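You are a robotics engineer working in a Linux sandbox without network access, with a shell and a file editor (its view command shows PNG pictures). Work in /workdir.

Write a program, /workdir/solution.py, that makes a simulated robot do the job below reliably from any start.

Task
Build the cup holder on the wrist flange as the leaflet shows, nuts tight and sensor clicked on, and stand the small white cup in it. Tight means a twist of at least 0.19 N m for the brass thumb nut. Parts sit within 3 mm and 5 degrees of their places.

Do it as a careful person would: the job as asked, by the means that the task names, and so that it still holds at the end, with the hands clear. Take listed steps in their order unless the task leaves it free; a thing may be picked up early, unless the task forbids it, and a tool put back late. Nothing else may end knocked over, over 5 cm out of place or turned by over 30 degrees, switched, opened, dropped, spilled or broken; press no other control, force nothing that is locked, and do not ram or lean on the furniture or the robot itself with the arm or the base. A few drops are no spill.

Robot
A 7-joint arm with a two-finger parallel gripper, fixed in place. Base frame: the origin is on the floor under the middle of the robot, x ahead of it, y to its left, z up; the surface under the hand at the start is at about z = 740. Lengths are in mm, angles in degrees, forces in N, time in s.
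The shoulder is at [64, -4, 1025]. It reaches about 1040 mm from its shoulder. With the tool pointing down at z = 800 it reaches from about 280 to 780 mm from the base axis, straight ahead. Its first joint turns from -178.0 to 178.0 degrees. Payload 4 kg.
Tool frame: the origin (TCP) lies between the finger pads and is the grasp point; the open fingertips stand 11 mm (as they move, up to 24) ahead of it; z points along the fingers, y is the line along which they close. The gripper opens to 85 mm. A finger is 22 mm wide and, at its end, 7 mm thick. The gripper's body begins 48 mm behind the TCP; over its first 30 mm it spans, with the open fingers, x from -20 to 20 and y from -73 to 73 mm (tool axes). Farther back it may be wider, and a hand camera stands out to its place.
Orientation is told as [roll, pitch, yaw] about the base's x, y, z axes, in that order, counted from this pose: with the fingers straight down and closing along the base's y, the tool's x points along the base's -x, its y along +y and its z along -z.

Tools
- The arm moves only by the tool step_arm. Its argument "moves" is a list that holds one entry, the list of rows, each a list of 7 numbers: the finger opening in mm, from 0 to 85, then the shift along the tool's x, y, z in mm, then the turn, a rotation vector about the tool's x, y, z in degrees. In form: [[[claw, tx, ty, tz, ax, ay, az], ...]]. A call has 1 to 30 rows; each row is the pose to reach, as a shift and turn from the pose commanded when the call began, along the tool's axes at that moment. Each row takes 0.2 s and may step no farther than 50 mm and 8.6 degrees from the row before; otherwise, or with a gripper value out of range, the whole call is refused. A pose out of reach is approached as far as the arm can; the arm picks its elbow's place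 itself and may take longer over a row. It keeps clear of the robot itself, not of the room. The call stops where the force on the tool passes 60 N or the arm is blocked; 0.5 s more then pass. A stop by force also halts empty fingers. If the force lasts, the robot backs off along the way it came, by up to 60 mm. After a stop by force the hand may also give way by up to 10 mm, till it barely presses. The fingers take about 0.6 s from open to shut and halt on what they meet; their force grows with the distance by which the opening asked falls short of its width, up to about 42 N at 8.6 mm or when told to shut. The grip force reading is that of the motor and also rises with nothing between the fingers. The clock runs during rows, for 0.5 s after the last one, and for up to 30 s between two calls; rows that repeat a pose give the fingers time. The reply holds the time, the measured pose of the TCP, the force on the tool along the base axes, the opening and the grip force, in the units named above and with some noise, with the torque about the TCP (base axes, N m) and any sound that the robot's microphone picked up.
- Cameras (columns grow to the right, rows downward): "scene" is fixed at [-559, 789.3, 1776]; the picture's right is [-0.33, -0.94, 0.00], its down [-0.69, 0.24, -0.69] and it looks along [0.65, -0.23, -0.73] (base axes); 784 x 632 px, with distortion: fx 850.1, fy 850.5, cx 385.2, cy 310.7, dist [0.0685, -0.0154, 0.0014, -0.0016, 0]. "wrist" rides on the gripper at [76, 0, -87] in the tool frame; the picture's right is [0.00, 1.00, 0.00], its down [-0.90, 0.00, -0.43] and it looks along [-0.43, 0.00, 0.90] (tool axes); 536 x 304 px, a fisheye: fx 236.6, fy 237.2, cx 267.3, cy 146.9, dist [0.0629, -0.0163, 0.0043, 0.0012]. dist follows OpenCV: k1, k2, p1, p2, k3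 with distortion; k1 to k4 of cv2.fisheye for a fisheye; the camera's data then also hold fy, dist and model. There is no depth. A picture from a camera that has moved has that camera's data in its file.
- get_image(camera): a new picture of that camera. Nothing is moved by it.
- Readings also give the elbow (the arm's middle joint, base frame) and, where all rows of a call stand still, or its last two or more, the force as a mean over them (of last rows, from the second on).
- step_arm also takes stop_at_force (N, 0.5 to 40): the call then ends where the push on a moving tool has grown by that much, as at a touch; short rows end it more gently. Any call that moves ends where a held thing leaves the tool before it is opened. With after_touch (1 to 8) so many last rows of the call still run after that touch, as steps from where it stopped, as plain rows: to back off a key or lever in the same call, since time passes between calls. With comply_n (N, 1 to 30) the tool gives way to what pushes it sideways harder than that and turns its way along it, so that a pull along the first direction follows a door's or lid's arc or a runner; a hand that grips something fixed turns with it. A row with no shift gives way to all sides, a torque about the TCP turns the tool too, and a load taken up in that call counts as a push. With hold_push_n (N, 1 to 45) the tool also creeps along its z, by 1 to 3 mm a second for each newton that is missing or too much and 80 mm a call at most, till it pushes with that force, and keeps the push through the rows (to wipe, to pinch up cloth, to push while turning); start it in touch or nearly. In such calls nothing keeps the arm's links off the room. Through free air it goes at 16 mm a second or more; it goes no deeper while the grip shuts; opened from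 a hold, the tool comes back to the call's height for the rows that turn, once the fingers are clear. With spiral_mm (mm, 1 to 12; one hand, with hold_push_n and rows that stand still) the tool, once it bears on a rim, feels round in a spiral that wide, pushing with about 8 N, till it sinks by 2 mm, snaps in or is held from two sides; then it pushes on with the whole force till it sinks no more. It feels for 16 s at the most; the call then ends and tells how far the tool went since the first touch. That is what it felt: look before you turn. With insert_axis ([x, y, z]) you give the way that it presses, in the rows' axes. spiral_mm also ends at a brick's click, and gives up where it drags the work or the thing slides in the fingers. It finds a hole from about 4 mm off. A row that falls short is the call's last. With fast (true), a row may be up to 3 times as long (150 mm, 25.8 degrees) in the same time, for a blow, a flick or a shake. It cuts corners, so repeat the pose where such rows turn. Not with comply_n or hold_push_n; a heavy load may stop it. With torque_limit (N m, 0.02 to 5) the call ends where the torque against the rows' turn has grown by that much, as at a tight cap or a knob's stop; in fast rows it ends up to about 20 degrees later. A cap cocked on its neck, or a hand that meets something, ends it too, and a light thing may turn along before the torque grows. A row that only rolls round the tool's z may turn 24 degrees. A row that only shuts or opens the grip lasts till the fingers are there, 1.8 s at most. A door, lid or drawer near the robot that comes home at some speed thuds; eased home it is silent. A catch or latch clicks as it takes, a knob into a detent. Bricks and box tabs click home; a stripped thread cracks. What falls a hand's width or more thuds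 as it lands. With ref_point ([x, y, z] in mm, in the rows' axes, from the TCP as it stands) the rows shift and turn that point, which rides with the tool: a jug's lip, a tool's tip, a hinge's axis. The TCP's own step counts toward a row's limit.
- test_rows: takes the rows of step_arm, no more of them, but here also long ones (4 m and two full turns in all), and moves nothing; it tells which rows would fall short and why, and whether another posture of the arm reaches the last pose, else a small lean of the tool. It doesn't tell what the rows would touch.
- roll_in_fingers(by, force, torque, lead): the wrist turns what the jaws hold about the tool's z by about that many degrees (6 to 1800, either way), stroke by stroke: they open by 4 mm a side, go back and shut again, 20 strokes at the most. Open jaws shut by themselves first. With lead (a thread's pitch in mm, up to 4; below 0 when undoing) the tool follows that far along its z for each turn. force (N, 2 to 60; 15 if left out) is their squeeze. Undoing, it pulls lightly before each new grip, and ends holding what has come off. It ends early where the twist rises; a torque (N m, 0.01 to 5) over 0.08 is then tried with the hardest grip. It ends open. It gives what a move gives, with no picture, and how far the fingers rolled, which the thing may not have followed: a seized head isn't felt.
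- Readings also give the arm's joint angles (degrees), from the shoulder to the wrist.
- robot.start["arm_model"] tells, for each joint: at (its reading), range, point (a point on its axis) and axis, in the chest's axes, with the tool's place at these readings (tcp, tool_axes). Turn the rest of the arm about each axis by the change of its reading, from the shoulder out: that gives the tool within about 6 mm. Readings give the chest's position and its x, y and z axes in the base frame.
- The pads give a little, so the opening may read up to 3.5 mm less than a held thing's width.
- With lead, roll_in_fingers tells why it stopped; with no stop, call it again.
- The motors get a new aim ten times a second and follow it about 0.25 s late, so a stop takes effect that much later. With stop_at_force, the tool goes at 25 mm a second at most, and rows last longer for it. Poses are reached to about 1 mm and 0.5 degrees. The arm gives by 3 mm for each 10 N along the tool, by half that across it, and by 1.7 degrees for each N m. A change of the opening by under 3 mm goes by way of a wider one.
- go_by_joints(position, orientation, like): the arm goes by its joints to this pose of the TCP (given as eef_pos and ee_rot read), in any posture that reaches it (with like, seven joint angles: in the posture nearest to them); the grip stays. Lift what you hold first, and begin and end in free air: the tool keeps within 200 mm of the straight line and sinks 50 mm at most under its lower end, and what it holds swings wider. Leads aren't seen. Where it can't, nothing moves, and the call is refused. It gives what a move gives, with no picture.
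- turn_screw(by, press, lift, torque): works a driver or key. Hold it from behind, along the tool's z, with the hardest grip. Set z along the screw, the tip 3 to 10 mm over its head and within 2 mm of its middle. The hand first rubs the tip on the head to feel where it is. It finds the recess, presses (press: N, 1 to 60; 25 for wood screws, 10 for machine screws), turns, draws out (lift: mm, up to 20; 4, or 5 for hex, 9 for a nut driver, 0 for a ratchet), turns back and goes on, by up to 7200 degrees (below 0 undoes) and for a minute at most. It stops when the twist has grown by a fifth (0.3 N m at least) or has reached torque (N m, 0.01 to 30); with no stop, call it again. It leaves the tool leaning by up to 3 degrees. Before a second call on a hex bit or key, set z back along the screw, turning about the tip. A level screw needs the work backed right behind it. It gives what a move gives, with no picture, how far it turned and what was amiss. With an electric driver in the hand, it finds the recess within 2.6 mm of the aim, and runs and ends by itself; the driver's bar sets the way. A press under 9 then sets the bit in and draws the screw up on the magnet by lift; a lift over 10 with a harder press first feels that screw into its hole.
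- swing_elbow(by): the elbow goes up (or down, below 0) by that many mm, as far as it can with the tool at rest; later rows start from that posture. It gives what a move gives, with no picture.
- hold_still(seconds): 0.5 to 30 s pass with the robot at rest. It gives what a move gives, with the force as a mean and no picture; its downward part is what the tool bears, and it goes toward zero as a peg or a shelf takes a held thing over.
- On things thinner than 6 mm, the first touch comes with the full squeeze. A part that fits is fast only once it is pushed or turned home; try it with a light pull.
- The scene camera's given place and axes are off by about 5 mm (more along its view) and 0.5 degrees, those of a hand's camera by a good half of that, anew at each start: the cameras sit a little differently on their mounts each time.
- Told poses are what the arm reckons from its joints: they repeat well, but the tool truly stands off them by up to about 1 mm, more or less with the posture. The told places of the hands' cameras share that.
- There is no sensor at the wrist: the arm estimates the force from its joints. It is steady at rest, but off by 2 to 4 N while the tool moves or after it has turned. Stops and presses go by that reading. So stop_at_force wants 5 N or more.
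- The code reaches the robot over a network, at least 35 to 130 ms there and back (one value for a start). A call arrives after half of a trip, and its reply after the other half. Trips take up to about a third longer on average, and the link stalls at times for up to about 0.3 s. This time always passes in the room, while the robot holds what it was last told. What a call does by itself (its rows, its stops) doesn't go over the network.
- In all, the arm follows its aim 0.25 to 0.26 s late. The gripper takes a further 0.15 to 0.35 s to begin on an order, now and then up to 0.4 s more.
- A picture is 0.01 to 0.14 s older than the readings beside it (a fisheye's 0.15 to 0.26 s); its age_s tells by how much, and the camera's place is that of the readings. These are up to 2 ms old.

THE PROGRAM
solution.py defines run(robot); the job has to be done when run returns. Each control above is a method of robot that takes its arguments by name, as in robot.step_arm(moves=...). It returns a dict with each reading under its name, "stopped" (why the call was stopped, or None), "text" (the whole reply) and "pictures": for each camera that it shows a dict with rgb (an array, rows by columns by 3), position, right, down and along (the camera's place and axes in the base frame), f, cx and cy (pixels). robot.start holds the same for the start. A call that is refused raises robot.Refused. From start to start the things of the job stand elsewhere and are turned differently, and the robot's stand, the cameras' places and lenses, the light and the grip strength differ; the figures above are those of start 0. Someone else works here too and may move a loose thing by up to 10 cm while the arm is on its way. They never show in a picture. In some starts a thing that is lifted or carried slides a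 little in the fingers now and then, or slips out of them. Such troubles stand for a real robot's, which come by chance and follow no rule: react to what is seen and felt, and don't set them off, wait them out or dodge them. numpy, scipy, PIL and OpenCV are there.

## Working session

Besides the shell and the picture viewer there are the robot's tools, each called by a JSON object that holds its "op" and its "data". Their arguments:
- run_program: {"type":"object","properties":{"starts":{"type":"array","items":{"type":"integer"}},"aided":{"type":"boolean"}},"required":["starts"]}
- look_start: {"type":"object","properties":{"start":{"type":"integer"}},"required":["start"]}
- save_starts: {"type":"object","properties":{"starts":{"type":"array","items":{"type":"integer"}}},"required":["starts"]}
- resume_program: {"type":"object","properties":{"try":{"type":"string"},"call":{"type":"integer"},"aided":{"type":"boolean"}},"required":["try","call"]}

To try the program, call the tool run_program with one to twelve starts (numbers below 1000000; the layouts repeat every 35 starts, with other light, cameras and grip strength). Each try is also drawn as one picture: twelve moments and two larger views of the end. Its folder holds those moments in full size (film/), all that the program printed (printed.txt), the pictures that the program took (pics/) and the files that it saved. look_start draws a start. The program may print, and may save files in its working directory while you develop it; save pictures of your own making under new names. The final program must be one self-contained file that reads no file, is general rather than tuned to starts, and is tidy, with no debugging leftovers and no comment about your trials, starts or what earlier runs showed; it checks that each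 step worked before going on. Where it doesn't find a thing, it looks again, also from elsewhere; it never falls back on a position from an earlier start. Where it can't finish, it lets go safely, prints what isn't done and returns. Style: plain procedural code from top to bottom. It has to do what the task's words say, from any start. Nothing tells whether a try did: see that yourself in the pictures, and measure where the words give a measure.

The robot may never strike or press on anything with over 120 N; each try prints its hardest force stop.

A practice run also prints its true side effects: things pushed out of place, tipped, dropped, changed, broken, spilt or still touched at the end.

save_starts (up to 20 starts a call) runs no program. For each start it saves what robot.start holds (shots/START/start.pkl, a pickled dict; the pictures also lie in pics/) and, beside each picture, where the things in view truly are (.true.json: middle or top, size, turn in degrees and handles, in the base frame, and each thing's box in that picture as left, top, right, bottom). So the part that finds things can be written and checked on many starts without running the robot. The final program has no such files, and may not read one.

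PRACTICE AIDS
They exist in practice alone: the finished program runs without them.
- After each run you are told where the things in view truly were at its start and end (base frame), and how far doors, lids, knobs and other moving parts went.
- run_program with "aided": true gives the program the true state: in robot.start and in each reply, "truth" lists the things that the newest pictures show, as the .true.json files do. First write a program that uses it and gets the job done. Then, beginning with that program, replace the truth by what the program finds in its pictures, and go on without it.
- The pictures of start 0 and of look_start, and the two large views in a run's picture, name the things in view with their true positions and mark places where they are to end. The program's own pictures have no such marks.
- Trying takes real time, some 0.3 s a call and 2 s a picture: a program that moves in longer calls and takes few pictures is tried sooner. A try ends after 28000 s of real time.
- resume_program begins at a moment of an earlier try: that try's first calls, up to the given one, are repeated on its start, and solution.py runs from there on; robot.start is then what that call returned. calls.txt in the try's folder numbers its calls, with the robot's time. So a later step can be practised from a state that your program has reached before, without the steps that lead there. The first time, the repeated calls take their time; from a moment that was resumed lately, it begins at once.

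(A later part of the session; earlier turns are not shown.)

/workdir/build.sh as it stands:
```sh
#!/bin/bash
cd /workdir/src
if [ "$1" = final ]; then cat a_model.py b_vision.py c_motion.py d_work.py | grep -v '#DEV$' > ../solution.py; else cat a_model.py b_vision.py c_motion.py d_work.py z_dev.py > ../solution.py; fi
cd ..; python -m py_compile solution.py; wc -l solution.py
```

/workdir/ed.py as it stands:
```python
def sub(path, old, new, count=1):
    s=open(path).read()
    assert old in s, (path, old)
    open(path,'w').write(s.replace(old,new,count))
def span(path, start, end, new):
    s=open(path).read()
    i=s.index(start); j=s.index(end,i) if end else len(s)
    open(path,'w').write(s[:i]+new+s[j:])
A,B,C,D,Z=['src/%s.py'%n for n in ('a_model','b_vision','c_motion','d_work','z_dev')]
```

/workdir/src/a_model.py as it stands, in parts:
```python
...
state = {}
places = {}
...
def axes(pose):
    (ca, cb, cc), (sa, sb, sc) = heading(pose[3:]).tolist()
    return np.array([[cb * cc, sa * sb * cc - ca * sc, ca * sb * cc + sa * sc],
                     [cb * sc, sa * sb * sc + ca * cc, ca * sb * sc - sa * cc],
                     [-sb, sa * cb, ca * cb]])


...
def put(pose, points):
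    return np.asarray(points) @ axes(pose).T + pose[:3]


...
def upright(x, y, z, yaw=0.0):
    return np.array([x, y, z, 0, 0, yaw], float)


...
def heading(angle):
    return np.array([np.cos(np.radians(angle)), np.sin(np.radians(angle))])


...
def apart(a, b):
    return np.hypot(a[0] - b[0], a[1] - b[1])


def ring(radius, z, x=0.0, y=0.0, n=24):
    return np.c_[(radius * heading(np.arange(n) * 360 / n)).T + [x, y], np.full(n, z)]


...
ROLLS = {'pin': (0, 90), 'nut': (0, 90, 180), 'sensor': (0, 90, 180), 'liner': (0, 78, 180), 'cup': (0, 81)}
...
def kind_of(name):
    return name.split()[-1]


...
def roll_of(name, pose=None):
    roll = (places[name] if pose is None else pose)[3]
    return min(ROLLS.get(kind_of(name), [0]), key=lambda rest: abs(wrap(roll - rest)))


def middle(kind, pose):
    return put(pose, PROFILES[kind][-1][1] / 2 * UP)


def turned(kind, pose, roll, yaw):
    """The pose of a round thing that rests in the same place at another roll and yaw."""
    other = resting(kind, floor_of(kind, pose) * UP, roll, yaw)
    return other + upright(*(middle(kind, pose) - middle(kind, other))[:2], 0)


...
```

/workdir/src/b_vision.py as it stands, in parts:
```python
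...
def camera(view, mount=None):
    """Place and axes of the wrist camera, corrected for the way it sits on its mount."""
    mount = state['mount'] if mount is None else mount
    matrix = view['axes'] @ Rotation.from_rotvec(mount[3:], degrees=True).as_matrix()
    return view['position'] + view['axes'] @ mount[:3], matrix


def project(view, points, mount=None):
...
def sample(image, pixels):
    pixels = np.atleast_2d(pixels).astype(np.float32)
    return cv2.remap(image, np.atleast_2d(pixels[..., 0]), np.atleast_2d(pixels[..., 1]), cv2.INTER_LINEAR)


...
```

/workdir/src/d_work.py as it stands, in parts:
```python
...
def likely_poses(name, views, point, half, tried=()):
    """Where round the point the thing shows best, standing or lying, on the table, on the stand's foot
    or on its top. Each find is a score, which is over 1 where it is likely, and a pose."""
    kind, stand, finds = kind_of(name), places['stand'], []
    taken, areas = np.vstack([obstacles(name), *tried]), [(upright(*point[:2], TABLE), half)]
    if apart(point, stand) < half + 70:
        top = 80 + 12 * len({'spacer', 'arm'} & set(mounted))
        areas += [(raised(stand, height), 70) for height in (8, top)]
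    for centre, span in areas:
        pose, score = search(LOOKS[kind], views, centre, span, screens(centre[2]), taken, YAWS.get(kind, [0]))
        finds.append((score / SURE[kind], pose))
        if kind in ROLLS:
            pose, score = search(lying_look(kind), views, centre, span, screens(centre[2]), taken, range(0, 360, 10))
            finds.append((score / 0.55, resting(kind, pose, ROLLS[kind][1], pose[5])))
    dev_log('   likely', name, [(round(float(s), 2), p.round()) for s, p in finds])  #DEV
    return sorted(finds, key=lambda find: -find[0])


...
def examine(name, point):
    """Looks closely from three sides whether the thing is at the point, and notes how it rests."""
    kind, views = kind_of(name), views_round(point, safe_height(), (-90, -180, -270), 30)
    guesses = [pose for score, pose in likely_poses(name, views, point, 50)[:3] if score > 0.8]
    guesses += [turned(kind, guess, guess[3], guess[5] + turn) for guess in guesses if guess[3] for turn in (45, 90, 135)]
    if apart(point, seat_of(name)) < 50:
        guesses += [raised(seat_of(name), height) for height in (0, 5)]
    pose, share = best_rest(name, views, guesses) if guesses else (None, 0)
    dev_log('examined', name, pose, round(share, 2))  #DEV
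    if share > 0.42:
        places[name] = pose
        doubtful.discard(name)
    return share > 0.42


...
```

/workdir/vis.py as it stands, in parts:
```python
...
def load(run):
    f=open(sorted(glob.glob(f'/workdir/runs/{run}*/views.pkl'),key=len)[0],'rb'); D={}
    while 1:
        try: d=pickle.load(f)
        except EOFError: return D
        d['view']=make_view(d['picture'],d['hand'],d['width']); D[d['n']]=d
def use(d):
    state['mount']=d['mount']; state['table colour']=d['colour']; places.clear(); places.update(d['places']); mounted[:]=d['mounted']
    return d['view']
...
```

```bash
cd /workdir && python - <<'E'
from ed import *
sub(D,"    guesses += [turned(kind, guess, guess[3], guess[5] + turn) for guess in guesses if guess[3] for turn in (45, 90, 135)]\n",
"    guesses += [turned(kind, pose, pose[3], pose[5] + turn) for pose in guesses if pose[3] for turn in (45, 90, 135)]\n")
E
./build.sh; cat > t43.py <<'E'
from vis import *
import time
LOG=[]
S.dev_log=lambda *a:LOG.append(a)
for run in sys.argv[1:]:
    D=load(run); pics=[]; lastkey=None; rep=0
    for l in open(glob.glob('runs/%s/out.txt'%run)[0]):
        if l.startswith('# picture'): pics.append(int(l.split()[2]))
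        if l.startswith('# examined'):
            name=l[11:].split(' [')[0].split(' None')[0]; k=kind_of(name); ds=[D[n] for n in pics[-3:]]
            point=np.mean([d['hand'][:2]+30*heading(d['hand'][5]) for d in ds],axis=0)
            key=(name,tuple((point/8).round())); rep=rep+1 if key==lastkey else 0; lastkey=key
            if rep>1: continue
            use(ds[-1]); state['held']=None; places.setdefault(name,upright(*point,740)); LOG.clear(); t0=time.time()
            S.views_round=lambda *a:[d['view'] for d in ds]
            ok=examine(name,upright(*point,740)); q=places[name]
            ts=[t for d in ds for t in d['truth'] or [] if t['name'].endswith({'spacer':'plate'}.get(k,k)) and apart(t['centre'],point)<90]
            t=min(ts,key=lambda t:apart(t['centre'],q)) if ts else None
            c=middle(k,q) if k in ROLLS else q[:3]
            good=(ok and t and (abs(roll_of(name)-t['tilt'])<20 or k=='pin' and t['tilt']>170) and np.linalg.norm(c-t['centre'])<3.5)
            R=sorted([(a[3].split()[-1],a[3].split()[1],abs(a[2][3]),a[2][2]) for a in LOG if a[0]=='   rest'],reverse=True)
            print('ok ' if good else 'BAD' if ok else 'none',run[4:],pics[-1],k,'true',t and (t['centre'],t['tilt'],round(apart(t['centre'],point))),'got',(c.round(1),roll_of(name)) if ok else None,'|',[(s,p[2]) for a in LOG if a[0]=='   likely' for s,p in a[2]],' '.join('[%d z%d %s %s]'%(r[2],r[3],r[1],r[0]) for r in R[:3]),'%.1fs'%(time.time()-t0),flush=True)
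E
(python t43.py 020_start2 > /tmp/a.txt & timeout 400 python t43.py 020_start11 > /tmp/b.txt & timeout 400 python t43.py 020_start0 > /tmp/c.txt; wait); sed 's/np.float64//g' /tmp/a.txt | cut -c1-260; head -20 /tmp/b.txt| sed 's/np.float64//g' | cut -c1-300; head -20 /tmp/c.txt| sed 's/np.float64//g' | cut -c1-300; nproc
```

```text
1373 solution.py
none start2 18 pin true None got None | [(0.03, (740.0)), (0.89, (746.0))] [90 z746 0.27 0.27] [90 z746 0.26 0.26] [90 z746 0.24 0.24] 1.3s
ok  start2 24 pin true ([436.0, 225.0, 746.0], 90, 21) got (array([435.4, 225.4, 746. ]), 90) | [(0.73, (740.0)), (1.77, (746.0))] [90 z746 0.64 0.64] [90 z746 0.62 0.62] [90 z746 0.34 0.34] 1.5s
ok  start2 30 pin true ([406.0, 204.0, 746.0], 90, 17) got (array([406.2, 204.8, 746. ]), 90) | [(0.75, (740.0)), (1.76, (746.0))] [90 z746 0.69 0.75] [90 z746 0.68 0.68] [90 z746 0.39 0.45] 1.4s
ok  start2 35 pin true ([399.0, 222.0, 760.0], 0, 0) got (array([398.9, 221.8, 760. ]), 0) | [(1.78, (740.0)), (0.66, (746.0))] [0 z740 0.89 0.95] 0.2s
none start2 54 nut true None got None | [(0.0, (740.0)), (0.0, (752.0)), (0.43, (748.0)), (0.53, (760.0)), (0.37, (844.0)), (0.5, (856.0))] [0 z845 0.27 0.33] [0 z848 0.19 0.25] [180 z858 0.21 0.21] 0.6s
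ok  start2 60 nut true ([468.0, 598.0, 753.0], 90, 42) got (array([466.8, 598.5, 752.2]), 90) | [(1.75, (740.0)), (1.79, (752.0)), (0.0, (748.0)), (0.0, (760.0)), (0.26, (844.0)), (0.67, (856.0))] [90 z752 0.77 0.77] [90 z752 0.61 0.61] [0 z740 0.38 0.44] 1.4s
ok  start2 65 nut true ([269.0, 544.0, 753.0], 90, 7) got (array([268.6, 543.8, 752.2]), 90) | [(1.79, (740.0)), (1.78, (752.0))] [90 z752 0.83 0.89] [90 z752 0.82 0.88] [90 z752 0.62 0.62] 1.5s
ok  start2 70 nut true ([259.0, 561.0, 747.0], 0, 1) got (array([258.4, 560.7, 747.3]), 0) | [(1.97, (740.0)), (1.74, (752.0))] [0 z740 1.00 1.06] [90 z752 0.36 0.36] [90 z752 0.34 0.34] 1.4s
ok  start2 83 sensor true ([374.0, 327.0, 751.0], 0, 47) got (array([373.4, 326.9, 750.8]), 0) | [(2.05, (740.0)), (1.44, (748.0)), (0.0, (748.0)), (0.0, (756.0)), (0.0, (844.0)), (0.35, (852.0))] [0 z740 0.80 0.86] [90 z748 0.36 0.36] [90 z748 0.38 0.33] 1.6s
ok  start2 88 sensor true ([370.0, 282.0, 748.0], 90, 9) got (array([370.3, 281.6, 748. ]), 90) | [(2.13, (740.0)), (1.8, (748.0))] [90 z748 0.72 0.75] [90 z748 0.70 0.73] [90 z748 0.69 0.69] 1.5s
ok  start2 93 sensor true ([370.0, 282.0, 748.0], 90, 11) got (array([370.3, 281.5, 748. ]), 90) | [(2.13, (740.0)), (1.8, (748.0))] [90 z748 0.72 0.78] [90 z748 0.70 0.76] [90 z748 0.72 0.66] 1.5s
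ok  start2 98 sensor true ([364.0, 289.0, 751.0], 0, 1) got (array([364.1, 289.3, 750.8]), 0) | [(2.01, (740.0)), (1.52, (748.0))] [0 z740 0.94 1.00] [90 z748 0.38 0.38] [90 z748 0.35 0.35] 1.5s
ok  start2 103 sensor true ([364.0, 289.0, 751.0], 0, 1) got (array([363.9, 289.4, 750.8]), 0) | [(2.0, (740.0)), (1.5, (748.0))] [0 z740 0.91 0.91] [180 z761 0.75 0.41] [90 z748 0.36 0.36] 1.7s
ok  start2 108 sensor true ([364.0, 289.0, 751.0], 0, 1) got (array([364. , 289.3, 750.8]), 0) | [(2.04, (740.0)), (1.51, (748.0))] [0 z740 0.92 0.92] [180 z761 0.74 0.40] [90 z748 0.39 0.39] 1.3s
ok  start2 118 sensor true ([364.0, 289.0, 751.0], 0, 1) got (array([364. , 289.2, 750.8]), 0) | [(2.0, (740.0)), (1.48, (748.0))] [0 z740 0.92 0.92] [90 z748 0.37 0.37] [180 z761 0.70 0.36] 1.5s
ok  start2 123 sensor true ([364.0, 289.0, 751.0], 0, 1) got (array([364.1, 289.3, 750.8]), 0) | [(2.01, (740.0)), (1.5, (748.0))] [0 z740 0.95 1.01] [90 z748 0.39 0.39] [90 z748 0.40 0.34] 1.5s
ok  start2 128 sensor true ([364.0, 289.0, 751.0], 0, 1) got (array([364.1, 289.3, 750.8]), 0) | [(2.02, (740.0)), (1.49, (748.0))] [0 z740 0.89 0.89] [180 z761 0.74 0.40] [90 z748 0.33 0.33] 1.3s
ok  start2 143 sensor true ([391.0, 267.0, 748.0], 90, 10) got (array([391.6, 266.3, 748. ]), 90) | [(2.12, (740.0)), (1.81, (748.0))] [90 z748 0.68 0.72] [90 z748 0.67 0.71] [90 z748 0.69 0.69] 1.6s
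ok  start2 148 sensor true ([391.0, 267.0, 748.0], 90, 11) got (array([391.5, 266.3, 748. ]), 90) | [(2.13, (740.0)), (1.81, (748.0))] [90 z748 0.75 0.81] [90 z748 0.75 0.81] [90 z748 0.75 0.68] 1.6s
ok  start2 153 sensor true ([381.0, 272.0, 751.0], 0, 0) got (array([380.8, 272.3, 750.8]), 0) | [(2.05, (740.0)), (1.5, (748.0))] [0 z740 0.90 0.96] [90 z748 0.36 0.36] [180 z761 0.72 0.32] 1.5s
ok  start2 158 sensor true ([381.0, 272.0, 751.0], 0, 1) got (array([380.7, 272.4, 750.8]), 0) | [(2.05, (740.0)), (1.51, (748.0))] [0 z740 0.93 0.93] [180 z761 0.69 0.35] [90 z748 0.26 0.26] 1.5s
ok  start2 163 sensor true ([381.0, 272.0, 751.0], 0, 1) got (array([380.6, 272.2, 750.8]), 0) | [(1.99, (740.0)), (1.49, (748.0))] [0 z740 0.90 0.90] [180 z761 0.69 0.35] [90 z748 0.35 0.35] 1.3s
ok  start2 168 sensor true ([381.0, 272.0, 751.0], 0, 1) got (array([380.9, 272.3, 750.8]), 0) | [(1.98, (740.0)), (1.53, (748.0))] [0 z740 0.90 0.96] [90 z748 0.41 0.41] [90 z748 0.40 0.34] 1.4s
ok  start2 173 sensor true ([381.0, 272.0, 751.0], 0, 1) got (array([380.7, 272.4, 750.8]), 0) | [(2.07, (740.0)), (1.52, (748.0))] [0 z740 0.88 0.88] [90 z748 0.37 0.37] [180 z761 0.69 0.35] 1.3s
ok  start2 188 sensor true ([389.0, 264.0, 748.0], 90, 11) got (array([388.6, 263.3, 748. ]), 90) | [(2.12, (740.0)), (1.8, (748.0))] [90 z748 0.73 0.79] [90 z748 0.71 0.77] [90 z748 0.74 0.69] 1.5s
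ok  start2 193 sensor true ([382.0, 272.0, 751.0], 0, 1) got (array([381.5, 272.2, 750.8]), 0) | [(2.07, (740.0)), (1.52, (748.0))] [0 z740 0.92 0.98] [90 z748 0.37 0.37] [180 z761 0.70 0.30] 6.0s
ok  start2 198 sensor true ([391.0, 268.0, 748.0], 90, 11) got (array([391.6, 267.3, 748. ]), 90) | [(2.11, (740.0)), (1.8, (748.0))] [90 z748 0.74 0.76] [90 z748 0.74 0.74] [90 z748 0.72 0.74] 0.9s
ok  start2 203 sensor true ([391.0, 268.0, 748.0], 90, 11) got (array([391.6, 267.2, 748. ]), 90) | [(2.13, (740.0)), (1.81, (748.0))] [90 z748 0.70 0.76] [90 z748 0.69 0.75] [90 z748 0.71 0.64] 0.9s
ok  start2 208 sensor true ([381.0, 272.0, 751.0], 0, 0) got (array([380.6, 272.7, 750.8]), 0) | [(2.0, (740.0)), (1.49, (748.0))] [0 z740 0.86 0.92] [90 z748 0.35 0.35] [180 z761 0.72 0.32] 0.9s
ok  start2 213 sensor true ([381.0, 272.0, 751.0], 0, 1) got (array([380.9, 272.4, 750.8]), 0) | [(2.01, (740.0)), (1.5, (748.0))] [0 z740 0.88 0.94] [90 z748 0.37 0.37] [90 z748 0.36 0.31] 0.9s
ok  start2 218 sensor true ([381.0, 272.0, 751.0], 0, 1) got (array([380.6, 272.5, 750.8]), 0) | [(1.99, (740.0)), (1.51, (748.0))] [0 z740 0.90 0.90] [90 z748 0.36 0.36] [180 z761 0.66 0.32] 0.9s
ok  start2 223 sensor true ([381.0, 272.0, 751.0], 0, 1) got (array([380.5, 272.6, 750.8]), 0) | [(2.05, (740.0)), (1.49, (748.0))] [0 z740 0.90 0.90] [90 z748 0.40 0.40] [90 z748 0.43 0.37] 0.9s
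ok  start2 228 sensor true ([381.0, 272.0, 751.0], 0, 1) got (array([380.5, 272.6, 750.8]), 0) | [(2.07, (740.0)), (1.52, (748.0))] [0 z740 0.91 0.91] [90 z748 0.40 0.40] [180 z761 0.71 0.37] 0.9s
ok  start2 248 sensor true ([381.0, 272.0, 751.0], 0, 1) got (array([380.8, 272.6, 750.8]), 0) | [(2.03, (740.0)), (1.51, (748.0))] [0 z740 0.94 0.94] [180 z761 0.72 0.38] [90 z748 0.27 0.27] 0.9s
ok  start2 253 sensor true ([381.0, 272.0, 751.0], 0, 1) got (array([380.6, 272.6, 750.8]), 0) | [(2.08, (740.0)), (1.51, (748.0))] [0 z740 0.94 1.00] [90 z748 0.38 0.38] [90 z748 0.41 0.35] 0.9s
ok  start2 258 sensor true ([381.0, 272.0, 751.0], 0, 1) got (array([380.7, 272.6, 750.8]), 0) | [(2.01, (740.0)), (1.51, (748.0))] [0 z740 0.91 0.91] [180 z761 0.72 0.38] [90 z748 0.33 0.33] 0.9s
ok  start2 263 sensor true ([381.0, 272.0, 751.0], 0, 1) got (array([380.6, 272.8, 750.8]), 0) | [(2.01, (740.0)), (1.52, (748.0))] [0 z740 0.88 0.94] [90 z748 0.36 0.36] [90 z748 0.41 0.35] 0.9s
ok  start2 268 sensor true ([381.0, 272.0, 751.0], 0, 1) got (array([380.6, 272.5, 750.8]), 0) | [(2.04, (740.0)), (1.52, (748.0))] [0 z740 0.87 0.93] [90 z748 0.38 0.38] [90 z748 0.32 0.32] 0.8s
ok  start2 273 sensor true ([381.0, 272.0, 751.0], 0, 1) got (array([380.8, 272.7, 750.8]), 0) | [(2.04, (740.0)), (1.51, (748.0))] [0 z740 0.92 0.92] [180 z761 0.72 0.38] [90 z748 0.40 0.37] 0.8s
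ok  start2 278 sensor true ([381.0, 272.0, 751.0], 0, 1) got (array([380.7, 272.6, 750.8]), 0) | [(2.02, (740.0)), (1.52, (748.0))] [0 z740 0.91 0.91] [90 z748 0.38 0.38] [180 z761 0.71 0.37] 0.8s
ok  start2 283 sensor true ([394.0, 269.0, 748.0], 90, 13) got (array([394.4, 269.4, 748. ]), 90) | [(2.11, (740.0)), (1.81, (748.0))] [90 z748 0.73 0.75] [90 z748 0.72 0.72] [90 z748 0.69 0.71] 0.8s
ok  start2 288 sensor true ([394.0, 269.0, 748.0], 90, 11) got (array([394.5, 269.2, 748. ]), 90) | [(2.15, (740.0)), (1.8, (748.0))] [90 z748 0.68 0.74] [90 z748 0.67 0.73] [90 z748 0.66 0.60] 0.9s
ok  start2 293 sensor true ([382.0, 272.0, 751.0], 0, 0) got (array([381.7, 272. , 750.8]), 0) | [(2.08, (740.0)), (1.5, (748.0))] [0 z740 0.95 1.01] [90 z748 0.40 0.40] [90 z748 0.38 0.38] 0.9s
ok  start2 298 sensor true ([382.0, 272.0, 751.0], 0, 1) got (array([381.6, 272.1, 750.8]), 0) | [(1.99, (740.0)), (1.51, (748.0))] [0 z740 0.80 0.86] [90 z748 0.39 0.39] [90 z748 0.40 0.35] 0.9s
none start2 307 liner true ([245.0, 415.0, 752.0], 0, 83) got None | [(0.15, (740.0)), (1.25, (766.0)), (0.0, (748.0)), (0.0, (774.0)), (0.25, (844.0)), (0.64, (870.0))] [78 z766 0.24 0.24] [78 z766 0.22 0.22] [78 z766 0.21 0.21] 0.9s
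ok  start2 313 liner true ([245.0, 415.0, 752.0], 0, 1) got (array([244.7, 415.4, 752. ]), 0) | [(1.96, (740.0)), (1.6, (766.0))] [0 z740 0.97 1.03] [180 z764 0.29 0.29] [78 z766 0.23 0.23] 1.0s
ok  start2 326 cup true ([513.0, 239.0, 781.0], 0, 52) got (array([511.9, 239.1, 780.5]), 0) | [(2.02, (740.0)), (0.97, (760.0))] [0 z740 0.88 0.94] [81 z759 0.39 0.39] [81 z759 0.32 0.32] 1.1s
ok  start11 16 pin true ([272.0, 494.0, 840.0], 0, 8) got (array([272.3, 493.9, 840.7]), 0) | [(0.0, (740.0)), (0.0, (746.0)), (0.0, (748.0)), (0.0, (754.0)), (1.39, (820.0)), (1.09, (826.0))] [0 z820 0.76 0.82] [0 z819 0.42 0.48] [90 z826 0.39 0.39] 1.5s
none start11 22 pin true None got None | [(0.0, (740.0)), (0.85, (746.0))] [90 z746 0.26 0.26] [90 z746 0.25 0.25] [90 z746 0.24 0.24] 1.4s
BAD start11 25 pin true None got (array([271.8, 494. , 840.8]), 0) | [(0.0, (740.0)), (0.81, (746.0)), (0.0, (748.0)), (0.02, (754.0)), (1.54, (820.0)), (0.61, (826.0))] [0 z820 0.75 0.81] [90 z746 0.33 0.33] [90 z746 0.32 0.32] 1.3s
none start11 38 pin true None got None | [(0.0, (740.0)), (0.82, (746.0))] [90 z746 0.26 0.26] [90 z746 0.26 0.26] [90 z746 0.26 0.26] 1.5s
BAD start11 41 pin true None got (array([272.1, 494. , 840.9]), 0) | [(0.0, (740.0)), (0.84, (746.0)), (0.0, (748.0)), (0.16, (754.0)), (1.68, (820.0)), (0.65, (826.0))] [0 z820 0.79 0.85] [90 z746 0.28 0.28] [90 z746 0.28 0.28] 1.4s
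ok  start11 44 pin true ([272.0, 494.0, 840.0], 0, 8) got (array([272.3, 493.8, 840.9]), 0) | [(0.0, (740.0)), (0.0, (746.0)), (0.0, (748.0)), (0.0, (754.0)), (1.46, (820.0)), (1.09, (826.0))] [0 z820 0.75 0.81] [0 z818 0.42 0.48] [90 z826 0.47 0.47] 1.8s
none start11 50 pin true None got None | [(0.0, (740.0)), (0.83, (746.0))] [90 z746 0.24 0.24] [90 z746 0.24 0.24] [90 z746 0.23 0.23] 1.3s
BAD start11 53 pin true None got (array([271.8, 493.7, 840.6]), 0) | [(0.0, (740.0)), (0.81, (746.0)), (0.0, (748.0)), (0.0, (754.0)), (1.54, (820.0)), (0.63, (826.0))] [0 z820 0.71 0.77] [90 z746 0.31 0.31] [90 z746 0.29 0.29] 1.6s
none start11 66 pin true None got None | [(0.0, (740.0)), (0.83, (746.0))] [90 z746 0.27 0.27] [90 z746 0.26 0.26] [90 z746 0.25 0.25] 1.3s
none start11 69 pin true None got None | [(0.0, (740.0)), (0.82, (746.0))] [90 z746 0.30 0.30] [90 z746 0.29 0.29] [90 z746 0.27 0.27] 1.3s
ok  start11 72 pin true ([272.0, 494.0, 840.0], 0, 8) got (array([272.3, 493.9, 840.7]), 0) | [(0.0, (740.0)), (0.01, (746.0)), (0.0, (748.0)), (0.06, (754.0)), (1.55, (820.0)), (1.05, (826.0))] [0 z820 0.79 0.85] [90 z826 0.40 0.40] [90 z826 0.38 0.38] 1.7s
none start11 78 pin true None got None | [(0.0, (740.0)), (0.8, (746.0))]  0.1s
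BAD start11 91 pin true None got (array([271.9, 494. , 840.9]), 0) | [(0.0, (740.0)), (0.82, (746.0)), (0.0, (748.0)), (0.05, (754.0)), (1.54, (820.0)), (0.66, (826.0))] [0 z820 0.78 0.84] [90 z746 0.28 0.28] [90 z746 0.28 0.28] 1.3s
none start11 94 pin true None got None | [(0.0, (740.0)), (0.85, (746.0))] [90 z746 0.30 0.30] [90 z746 0.29 0.29] [90 z746 0.25 0.25] 1.2s
ok  start11 97 pin true ([272.0, 494.0, 840.0], 0, 8) got (array([272.2, 493.8, 840.8]), 0) | [(0.0, (740.0)), (0.02, (746.0)), (0.0, (748.0)), (0.11, (754.0)), (1.46, (820.0)), (1.06, (826.0))] [0 z820 0.76 0.82] [0 z818 0.43 0.49] [90 z826 0.46 0.46] 1.6s
none start11 103 pin true None got None | [(0.0, (740.0)), (0.81, (746.0))] [90 z746 0.30 0.30] [90 z746 0.29 0.29] [90 z746 0.28 0.28] 1.3s
none start11 106 pin true None got None | [(0.0, (740.0)), (0.84, (746.0))] [90 z746 0.26 0.26] [90 z746 0.24 0.24] [90 z746 0.24 0.24] 1.2s
BAD start11 119 pin true None got (array([271.9, 493.9, 841. ]), 0) | [(0.0, (740.0)), (0.81, (746.0)), (0.0, (748.0)), (0.0, (754.0)), (1.58, (820.0)), (0.64, (826.0))] [0 z821 0.76 0.82] [90 z746 0.28 0.28] [90 z746 0.28 0.28] 1.4s
none start11 122 pin true None got None | [(0.0, (740.0)), (0.84, (746.0))] [90 z746 0.29 0.29] [90 z746 0.28 0.28] [90 z746 0.25 0.25] 1.3s
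ok  start11 125 pin true ([272.0, 494.0, 840.0], 0, 8) got (array([272.2, 494. , 840.8]), 0) | [(0.0, (740.0)), (0.07, (746.0)), (0.0, (748.0)), (0.15, (754.0)), (1.55, (820.0)), (1.08, (826.0))] [0 z820 0.79 0.85] [0 z819 0.39 0.45] [90 z826 0.41 0.41] 1.8s
ok  start0 18 pin true ([244.0, 574.0, 760.0], 0, 1) got (array([244.4, 574.1, 760. ]), 0) | [(1.62, (740.0)), (0.82, (746.0))] [0 z740 0.87 0.93] [90 z746 0.33 0.33] [90 z746 0.30 0.30] 1.6s
ok  start0 23 pin true ([383.0, 522.0, 840.0], 0, 40) got (array([382.8, 522.4, 840.8]), 0) | [(0.0, (740.0)), (0.15, (746.0)), (0.09, (748.0)), (0.64, (754.0)), (1.86, (820.0)), (0.8, (826.0))] [0 z820 0.77 0.83] [0 z818 0.33 0.39] [90 z826 0.38 0.38] 1.6s
none start0 29 pin true None got None | [(0.0, (740.0)), (0.87, (746.0))] [90 z746 0.30 0.30] [90 z746 0.28 0.28] [90 z746 0.26 0.26] 1.5s
ok  start0 32 pin true ([383.0, 522.0, 840.0], 0, 42) got (array([382.7, 522.2, 840.7]), 0) | [(0.49, (740.0)), (0.87, (746.0)), (0.52, (748.0)), (1.09, (754.0)), (2.01, (820.0)), (1.08, (826.0))] [0 z820 0.80 0.86] [90 z754 0.80 0.80] [90 z754 0.67 0.67] 2.6s
none start0 45 pin true None got None | [(0.0, (740.0)), (0.83, (746.0))] [90 z746 0.31 0.31] [90 z746 0.30 0.30] [90 z746 0.29 0.29] 1.4s
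ok  start0 48 pin true ([383.0, 522.0, 840.0], 0, 72) got (array([382.6, 522.4, 840.8]), 0) | [(0.16, (740.0)), (0.8, (746.0)), (0.96, (748.0)), (0.91, (754.0)), (1.89, (820.0)), (1.09, (826.0))] [0 z820 0.75 0.81] [90 z826 0.48 0.48] [90 z826 0.45 0.45] 1.5s
none start0 51 pin true ([383.0, 522.0, 840.0], 0, 88) got None | [(0.0, (740.0)), (0.83, (746.0))] [90 z746 0.39 0.39] [90 z746 0.38 0.38] [90 z746 0.33 0.33] 1.4s
none start0 54 pin true None got None | [(0.0, (740.0)), (0.85, (746.0))] [90 z746 0.29 0.29] [90 z746 0.29 0.29] [90 z746 0.29 0.29] 1.4s
ok  start0 57 pin true ([383.0, 522.0, 840.0], 0, 40) got (array([382.9, 522.3, 840.8]), 0) | [(0.0, (740.0)), (0.15, (746.0)), (0.11, (748.0)), (0.57, (754.0)), (1.84, (820.0)), (0.79, (826.0))] [0 z820 0.77 0.83] [0 z818 0.36 0.42] [0 z810 0.29 0.35] 0.5s
none start0 63 pin true None got None | [(0.0, (740.0)), (0.84, (746.0))] [90 z746 0.32 0.32] [90 z746 0.31 0.31] [90 z746 0.31 0.31] 1.4s
ok  start0 66 pin true ([383.0, 522.0, 840.0], 0, 44) got (array([382.9, 522.4, 840.3]), 0) | [(0.51, (740.0)), (0.93, (746.0)), (0.53, (748.0)), (1.08, (754.0)), (1.91, (820.0)), (1.0, (826.0))] [0 z820 0.79 0.85] [90 z754 0.61 0.61] [90 z754 0.61 0.61] 2.5s
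none start0 79 pin true None got None | [(0.0, (740.0)), (0.83, (746.0))] [90 z746 0.31 0.31] [90 z746 0.31 0.31] [90 z746 0.31 0.31] 1.3s
ok  start0 82 pin true ([383.0, 522.0, 840.0], 0, 72) got (array([382.7, 522.4, 840.7]), 0) | [(0.16, (740.0)), (0.8, (746.0)), (0.96, (748.0)), (0.95, (754.0)), (1.87, (820.0)), (1.14, (826.0))] [0 z820 0.75 0.81] [90 z826 0.42 0.42] [90 z826 0.42 0.42] 1.6s
none start0 85 pin true None got None | [(0.0, (740.0)), (0.87, (746.0))] [90 z746 0.33 0.33] [90 z746 0.33 0.33] [90 z746 0.32 0.32] 1.3s
ok  start0 88 pin true ([383.0, 522.0, 840.0], 0, 40) got (array([382.8, 522.3, 840.1]), 0) | [(0.0, (740.0)), (0.49, (746.0)), (0.08, (748.0)), (0.84, (754.0)), (1.85, (820.0)), (0.79, (826.0))] [0 z820 0.75 0.81] [90 z754 0.49 0.49] [90 z754 0.47 0.47] 1.9s
ok  start0 94 pin true ([383.0, 522.0, 840.0], 0, 44) got (array([382.8, 522.4, 840.8]), 0) | [(0.5, (740.0)), (0.9, (746.0)), (0.56, (748.0)), (1.07, (754.0)), (1.96, (820.0)), (0.99, (826.0))] [0 z820 0.84 0.90] [90 z754 0.70 0.70] [90 z754 0.65 0.65] 2.5s
none start0 107 pin true None got None | [(0.0, (740.0)), (0.83, (746.0))] [90 z746 0.33 0.33] [90 z746 0.31 0.31] [90 z746 0.29 0.29] 1.2s
ok  start0 110 pin true ([383.0, 522.0, 840.0], 0, 72) got (array([382.9, 522.4, 840.7]), 0) | [(0.12, (740.0)), (0.8, (746.0)), (0.95, (748.0)), (0.86, (754.0)), (1.87, (820.0)), (1.12, (826.0))] [0 z820 0.78 0.84] [90 z826 0.42 0.42] [90 z826 0.42 0.42] 1.4s
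none start0 113 pin true None got None | [(0.0, (740.0)), (0.82, (746.0))] [90 z746 0.36 0.36] [90 z746 0.35 0.35] [90 z746 0.34 0.34] 1.2s
ok  start0 116 pin true ([383.0, 522.0, 840.0], 0, 40) got (array([382.9, 522.3, 841. ]), 0) | [(0.0, (740.0)), (0.21, (746.0)), (0.06, (748.0)), (0.54, (754.0)), (1.88, (820.0)), (0.78, (826.0))] [0 z820 0.78 0.84] [0 z818 0.34 0.40] [0 z807 0.23 0.29] 0.4s
2
```

```bash
cd /workdir && timeout 550 python t25.py all 019_start2 2>&1 | cut -c1-200 | awk '$6!=0' | head -50 &
cd /workdir && timeout 550 python t25.py all 019_start11 2>&1 | cut -c1-200 | awk '$6!=0' | head -30; wait
```

```text
ok  start11 35 liner true 78 got 78 err 0.8 dyaw 1 | [0.9, 1.8] [78 0.70 0.70] [78 0.22 0.22] [78 0.21 0.21] [0 0.14 0.20] 0.8s
ok  start11 40 liner true 78 got 78 err 0.8 dyaw 4 | [0.9, 1.8] [78 0.71 0.71] [78 0.23 0.23] [78 0.17 0.17] [78 0.16 0.16] 0.8s
ok  start11 45 liner true 78 got 78 err 0.8 dyaw 5 | [0.9, 1.8] [78 0.74 0.74] [78 0.22 0.22] [78 0.18 0.18] [0 0.12 0.18] 0.7s
ok  start11 50 liner true 75 got 78 err 1.4 dyaw -1 | [0.9, 1.8] [78 0.62 0.62] [78 0.22 0.22] [0 0.14 0.20] [78 0.17 0.17] 0.7s
ok  start11 55 liner true 78 got 78 err 0.3 dyaw -1 | [0.9, 1.8] [78 0.67 0.67] [78 0.22 0.22] [0 0.14 0.20] [78 0.19 0.19] 0.7s
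ok  start11 60 liner true 80 got 78 err 0.6 dyaw 3 | [0.9, 1.8] [78 0.62 0.62] [78 0.21 0.21] [0 0.13 0.19] [78 0.18 0.18] 0.7s
ok  start11 65 liner true 78 got 78 err 0.6 dyaw 3 | [0.9, 1.8] [78 0.68 0.68] [78 0.19 0.19] [78 0.19 0.19] [0 0.13 0.19] 0.7s
ok  start11 70 liner true 78 got 78 err 0.5 dyaw 1 | [0.9, 1.8] [78 0.73 0.73] [78 0.24 0.24] [0 0.16 0.22] [78 0.19 0.19] 0.7s
ok  start11 77 cup true 81 got 81 err 1.9 dyaw -0 | [1.0, 1.7] [81 0.56 0.56] [0 0.19 0.25] [81 0.24 0.24] [81 0.24 0.24] 0.8s
ok  start2 22 pin true 90 got 90 err 2.4 dyaw 7 | [1.3, 1.8] [90 0.55 0.55] [90 0.55 0.55] [0 0.45 0.51] [90 0.28 0.28] 0.7s
ok  start2 27 pin true 90 got 90 err 0.2 dyaw -0 | [1.4, 1.8] [90 0.64 0.64] [90 0.64 0.64] [0 0.47 0.53] [90 0.42 0.42] 0.7s
ok  start2 37 nut true 90 got 90 err 0.4 dyaw 1 | [1.8, 1.8] [90 0.85 0.85] [90 0.48 0.48] [0 0.39 0.45] [90 0.43 0.43] 0.6s
ok  start2 42 nut true 180 got 180 err 0.6  | [2.0, 1.8] [180 0.82 0.82] [0 0.56 0.62] [90 0.45 0.45] [90 0.44 0.44] 0.6s
ok  start2 47 nut true 90 got 90 err 0.8 dyaw -0 | [1.8, 1.8] [90 0.82 0.82] [90 0.82 0.82] [90 0.41 0.41] [90 0.40 0.40] 0.6s
ok  start2 52 nut true 90 got 90 err 0.7 dyaw 1 | [1.8, 1.8] [90 0.82 0.82] [0 0.50 0.56] [90 0.46 0.46] [90 0.42 0.42] 0.6s
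ok  start2 53 nut true 90 got 90 err 0.8 dyaw 0 | [1.8, 1.8] [90 0.76 0.76] [0 0.48 0.54] [90 0.46 0.46] [90 0.42 0.42] 0.6s
ok  start2 57 nut true 90 got 90 err 0.7 dyaw 0 | [1.8, 1.8] [90 0.76 0.76] [0 0.44 0.50] [90 0.42 0.42] [180 0.40 0.40] 0.6s
ok  start2 58 nut true 90 got 90 err 0.7 dyaw 1 | [1.8, 1.8] [90 0.75 0.75] [0 0.45 0.51] [90 0.42 0.42] [90 0.41 0.41] 0.6s
ok  start2 62 nut true 90 got 90 err 1.1 dyaw 0 | [1.8, 1.8] [90 0.80 0.80] [90 0.45 0.45] [90 0.43 0.43] [0 0.37 0.43] 0.6s
ok  start2 69 sensor true 90 got 90 err 0.2 dyaw -6 | [2.2, 1.8] [90 0.69 0.69] [90 0.63 0.63] [90 0.63 0.63] [90 0.47 0.47] 0.6s
ok  start2 74 sensor true 90 got 90 err 0.8 dyaw -1 | [2.2, 1.8] [90 0.80 0.80] [90 0.79 0.79] [90 0.76 0.76] [90 0.74 0.74] 0.6s
ok  start2 75 sensor true 90 got 90 err 0.8 dyaw -1 | [2.2, 1.8] [90 0.78 0.78] [90 0.77 0.77] [90 0.76 0.76] [90 0.74 0.74] 0.6s
ok  start2 79 sensor true 90 got 90 err 1.1 dyaw 179 | [2.2, 1.8] [90 0.75 0.75] [90 0.74 0.74] [90 0.44 0.44] [90 0.43 0.43] 0.6s
ok  start2 80 sensor true 90 got 90 err 1.1 dyaw -180 | [2.2, 1.8] [90 0.78 0.78] [90 0.78 0.78] [90 0.70 0.70] [90 0.69 0.69] 0.6s
ok  start2 84 sensor true 90 got 90 err 1.3 dyaw -179 | [2.2, 1.8] [90 0.80 0.80] [90 0.78 0.78] [90 0.43 0.43] [90 0.40 0.38] 0.6s
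ok  start2 85 sensor true 90 got 90 err 1.3 dyaw -180 | [2.2, 1.8] [90 0.78 0.78] [90 0.78 0.78] [90 0.40 0.40] [90 0.40 0.40] 0.6s
ok  start2 89 sensor true 90 got 90 err 1.3 dyaw 180 | [2.2, 1.8] [90 0.73 0.73] [90 0.71 0.71] [90 0.45 0.43] [90 0.40 0.40] 0.6s
ok  start2 90 sensor true 90 got 90 err 1.3 dyaw -0 | [2.2, 1.8] [90 0.80 0.80] [90 0.79 0.79] [90 0.43 0.43] [90 0.42 0.42] 0.6s
ok  start2 94 sensor true 90 got 90 err 1.7 dyaw 0 | [2.2, 1.8] [90 0.78 0.78] [90 0.77 0.77] [90 0.44 0.44] [90 0.41 0.41] 0.6s
ok  start2 95 sensor true 90 got 90 err 1.6 dyaw 179 | [2.2, 1.8] [90 0.79 0.79] [90 0.77 0.77] [90 0.42 0.42] [90 0.42 0.42] 0.6s
ok  start2 99 sensor true 90 got 90 err 1.0 dyaw 1 | [2.2, 1.8] [90 0.75 0.75] [90 0.73 0.73] [180 0.39 0.39] [90 0.38 0.38] 0.6s
ok  start2 100 sensor true 90 got 90 err 0.9 dyaw -179 | [2.2, 1.8] [90 0.71 0.71] [90 0.69 0.69] [90 0.68 0.68] [90 0.67 0.67] 0.6s
ok  start2 104 sensor true 90 got 90 err 1.2 dyaw -179 | [2.2, 1.8] [90 0.76 0.76] [90 0.75 0.75] [90 0.75 0.75] [90 0.74 0.74] 0.6s
ok  start2 111 liner true 78 got 78 err 0.8 dyaw 2 | [1.0, 1.8] [78 0.69 0.69] [78 0.22 0.22] [78 0.22 0.22] [78 0.20 0.20] 0.7s
ok  start2 116 liner true 78 got 78 err 0.6 dyaw -1 | [0.9, 1.8] [78 0.62 0.62] [78 0.23 0.23] [78 0.19 0.19] [78 0.17 0.17] 0.7s
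ok  start2 121 liner true 78 got 78 err 0.5 dyaw -1 | [0.9, 1.8] [78 0.66 0.66] [78 0.21 0.21] [78 0.18 0.18] [78 0.18 0.18] 0.7s
ok  start2 126 liner true 78 got 78 err 0.2 dyaw 2 | [0.9, 1.8] [78 0.65 0.65] [78 0.23 0.23] [78 0.17 0.17] [78 0.16 0.16] 0.7s
ok  start2 131 liner true 78 got 78 err 0.4 dyaw 3 | [0.9, 1.8] [78 0.71 0.71] [78 0.23 0.23] [78 0.17 0.17] [78 0.17 0.17] 0.7s
ok  start2 136 liner true 78 got 78 err 0.4 dyaw 2 | [0.9, 1.8] [78 0.65 0.65] [78 0.22 0.22] [0 0.14 0.20] [78 0.19 0.19] 0.7s
ok  start2 148 cup true 81 got 81 err 1.9 dyaw -1 | [1.0, 1.8] [81 0.61 0.61] [81 0.33 0.33] [81 0.32 0.32] [81 0.28 0.28] 0.8s
```

```bash
cd /workdir && cat > t44.py <<'E'
from vis import *
for run in ('020_start2','019_start2','019_start11'):
    D=load(run); out={}
    for n,d in D.items():
        if d.get('colour') is None or d['held'] or 'sensor' not in d['places']: continue
        ts=[t for t in d['truth'] or [] if t['name'].endswith('sensor')]
        if not ts or apart(ts[0]['centre'],d['hand'])>60 or abs(ts[0]['tilt']-90)>5: continue
        t=ts[0]; v=use(d); p=places['sensor']
        if roll_of('sensor')!=90 or apart(middle('sensor',p),t['centre'])>2: continue
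        image=(cv2.GaussianBlur(v['rgb'],(0,0),0.7)+2)/state['table colour']
        r,g,b=cv2.split(image.astype(np.float32)); ratio=(g-r)/(g+r)
        ray=v['position']-middle('sensor',p); f=axes(p)[:,2]@ray/np.linalg.norm(ray)
        if abs(f)<.25: continue
        px=project(v,put(p,ring(1.5,22*(f>0),n=6))); s=sample(ratio,px)[0]
        print(run,n,'facing %.2f'%f,'max %.2f mean %.2f'%(s.max(),s.mean()),sample(v['rgb'],px)[0].mean(0).round())
E
python t44.py | sort -k6 -n | awk 'NR%2'
```

```text
020_start2 284 facing 0.51 max -0.44 mean -0.45 [48. 15.  1.]
020_start2 144 facing 0.51 max -0.38 mean -0.42 [65. 23.  3.]
020_start2 89 facing 0.51 max -0.37 mean -0.41 [57. 21.  1.]
020_start2 145 facing 0.83 max -0.36 mean -0.39 [61. 25.  4.]
020_start2 200 facing 0.83 max -0.36 mean -0.38 [63. 26.  4.]
020_start2 199 facing 0.51 max -0.35 mean -0.37 [71. 30.  8.]
019_start2 83 facing -0.58 max -0.34 mean -0.40 [45. 19.  3.]
020_start2 184 facing 0.51 max -0.33 mean -0.35 [88. 41. 10.]
019_start2 73 facing -0.57 max -0.32 mean -0.35 [72. 34.  8.]
020_start2 203 facing -0.42 max -0.32 mean -0.33 [102.  48.  15.]
019_start2 72 facing -0.46 max -0.30 mean -0.36 [62. 28.  9.]
019_start2 71 facing -0.28 max -0.24 mean -0.26 [64. 33. 18.]
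019_start2 74 facing -0.28 max -0.23 mean -0.26 [51. 26. 13.]
019_start2 76 facing -0.28 max -0.20 mean -0.24 [56. 32. 18.]
019_start2 81 facing -0.28 max -0.19 mean -0.22 [59. 35. 22.]
020_start2 286 facing 0.35 max -0.17 mean -0.21 [124.  81.  41.]
020_start2 146 facing 0.35 max -0.15 mean -0.19 [112.  76.  39.]
020_start2 181 facing -0.42 max -0.12 mean -0.18 [97. 67. 34.]
020_start2 289 facing 0.51 max -0.08 mean -0.18 [87. 60. 30.]
020_start2 94 facing 0.51 max -0.04 mean -0.12 [87. 69. 35.]
020_start2 150 facing 0.83 max 0.21 mean 0.03 [66. 67. 40.]
020_start2 205 facing 0.83 max 0.25 mean 0.11 [39. 51. 29.]
```

```bash
cd /workdir && python - <<'E'
from ed import *
sub(D,"finds.append((score / 0.55,","finds.append((score / 0.65,")
sub(D,"[:3] if score > 0.8]","[:3] if score > 0.95]")
E
./build.sh; cat t12.py; cat t31.py
```

```text
1373 solution.py
import sys,time,pickle,os
from solution import *
import solution as S, geo
S.dev_log=lambda *a:None
LY=pickle.load(open('layouts.pkl','rb'))
def setup(i):
    st,lf=LY[i]
    if i==28: st=upright(380,534,740,-45)
    places.clear(); mounted.clear(); doubtful.clear(); places['stand']=st; places['leaflet']=lf
    for t in geo.truth(i):
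        k=t['name'].split()[-1]; p=upright(*t['centre'][:2],740,t['yaw'])
        if k in('leaflet','carton'): continue
        if k=='plate': k='spacer'; p[5]+=90
        if k=='arm': p=compose(p,upright(-49.5,0,0))
        if k=='nut': k='second nut' if 'first nut' in places else 'first nut'
        places[k]=p
    state.update(shoulder=np.array([64,-4,1025.]),held=None,aim=upright(*st[:2],940,-130))
    spread = put(inverse(st), obstacles(None))[:, :2]; state['table'] = spread.min(axis=0), spread.max(axis=0)
out=[]
def goto(*p,**k):
    state['aim']=p[-1]; state['reading']=dict(eef_pos=p[-1][:3],ee_rot=p[-1][3:])
S.travel=S.move=goto; S.feel=lambda p,**k:goto(raised(p,3.3)); S.grip=lambda o:None
def pick(name):
    g=plan_grasp(name); kind=kind_of(name)
    if not g: out.append('**%s NONE d%d**'%(name,from_shoulder(places[name])[0])); return None
    room=clearance(g['pose'],g['opening'],obstacles(name))
    roll, part = roll_of(name), places.pop(name)
    if kind in ROLLS: part = rest_round(kind, middle(kind, part), roll, part[5] + g['spin'])
    state['held']=dict(g,name=name,pose=compose(inverse(g['pose']),part)); goto(g['pose'])
    if g['goal'] is not None or room<6: out.append('%s r%d>%s t%d g%.0f j%d/%d'%(kind[:3],roll,g['goal'],g['pose'][4],room,*posture(g['pose'])[2:]))
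    return g['goal'] is None
def down():
    if not state['held']: return
    name=state['held']['name']
    try: put_down(); p=state['aim']; out.append('>%d t%d j%d/%d'%(room_round(name,places[name]),p[4],*posture(p)[2:]))
    except Trouble: out.append('**NOSPOT**'); places[name]=upright(300,200,740); state['held']=None
S.pick_up=pick; S.put_down=down
if __name__=='__main__':
  for i in range(35):
    if i in (6,10,34): continue
    setup(i); out.clear(); t0=time.time()
    for name in SEATS:
        if name in('pin','arm'): out.append('['); clear_the_way(); out.append(']')
        for _ in range(3):
            r=pick(name)
            if r or r is None: break
            down()
        state['held']=None; places[name]=seat_of(name); mounted.append(name)
    print(i,' '.join(out).replace('[ ]',''),'%.0fs'%(time.time()-t0),flush=True)
from t12 import *
rng=np.random.default_rng(int(sys.argv[1]))
for it in range(28):
    i=rng.choice([k for k in range(35) if k not in (6,10,34)]); setup(i); out.clear(); t0=time.time()
    name=rng.choice(['pin','first nut','sensor','liner','cup']); kind=kind_of(name)
    for o in SEATS:
        if o==name: break
        places[o]=seat_of(o); mounted.append(o)
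    roll=rng.choice(ROLLS[kind][1:]); src=places[name].copy()
    while 1:
        u=rng.random(); pt=src[:2]*u+places['stand'][:2]*(1-u)+rng.normal(0,40,2)
        p=rest_round(kind,pt,roll,rng.random()*360)
        loc=put(inverse(places['stand']),put(p,SOLIDS[kind]))
        if room_round(name,p)>2 and loc[:,1].max()<170: break
    places[name]=p
    for k in range(6):
        r=pick(name)
        if r or r is None: break
        down()
    print(i,'n%d'%k,'d%.0f s%.0f'%(from_shoulder(p)[0],apart(p,places['stand'])),' '.join(out),'%.0fs'%(time.time()-t0),flush=True)
```

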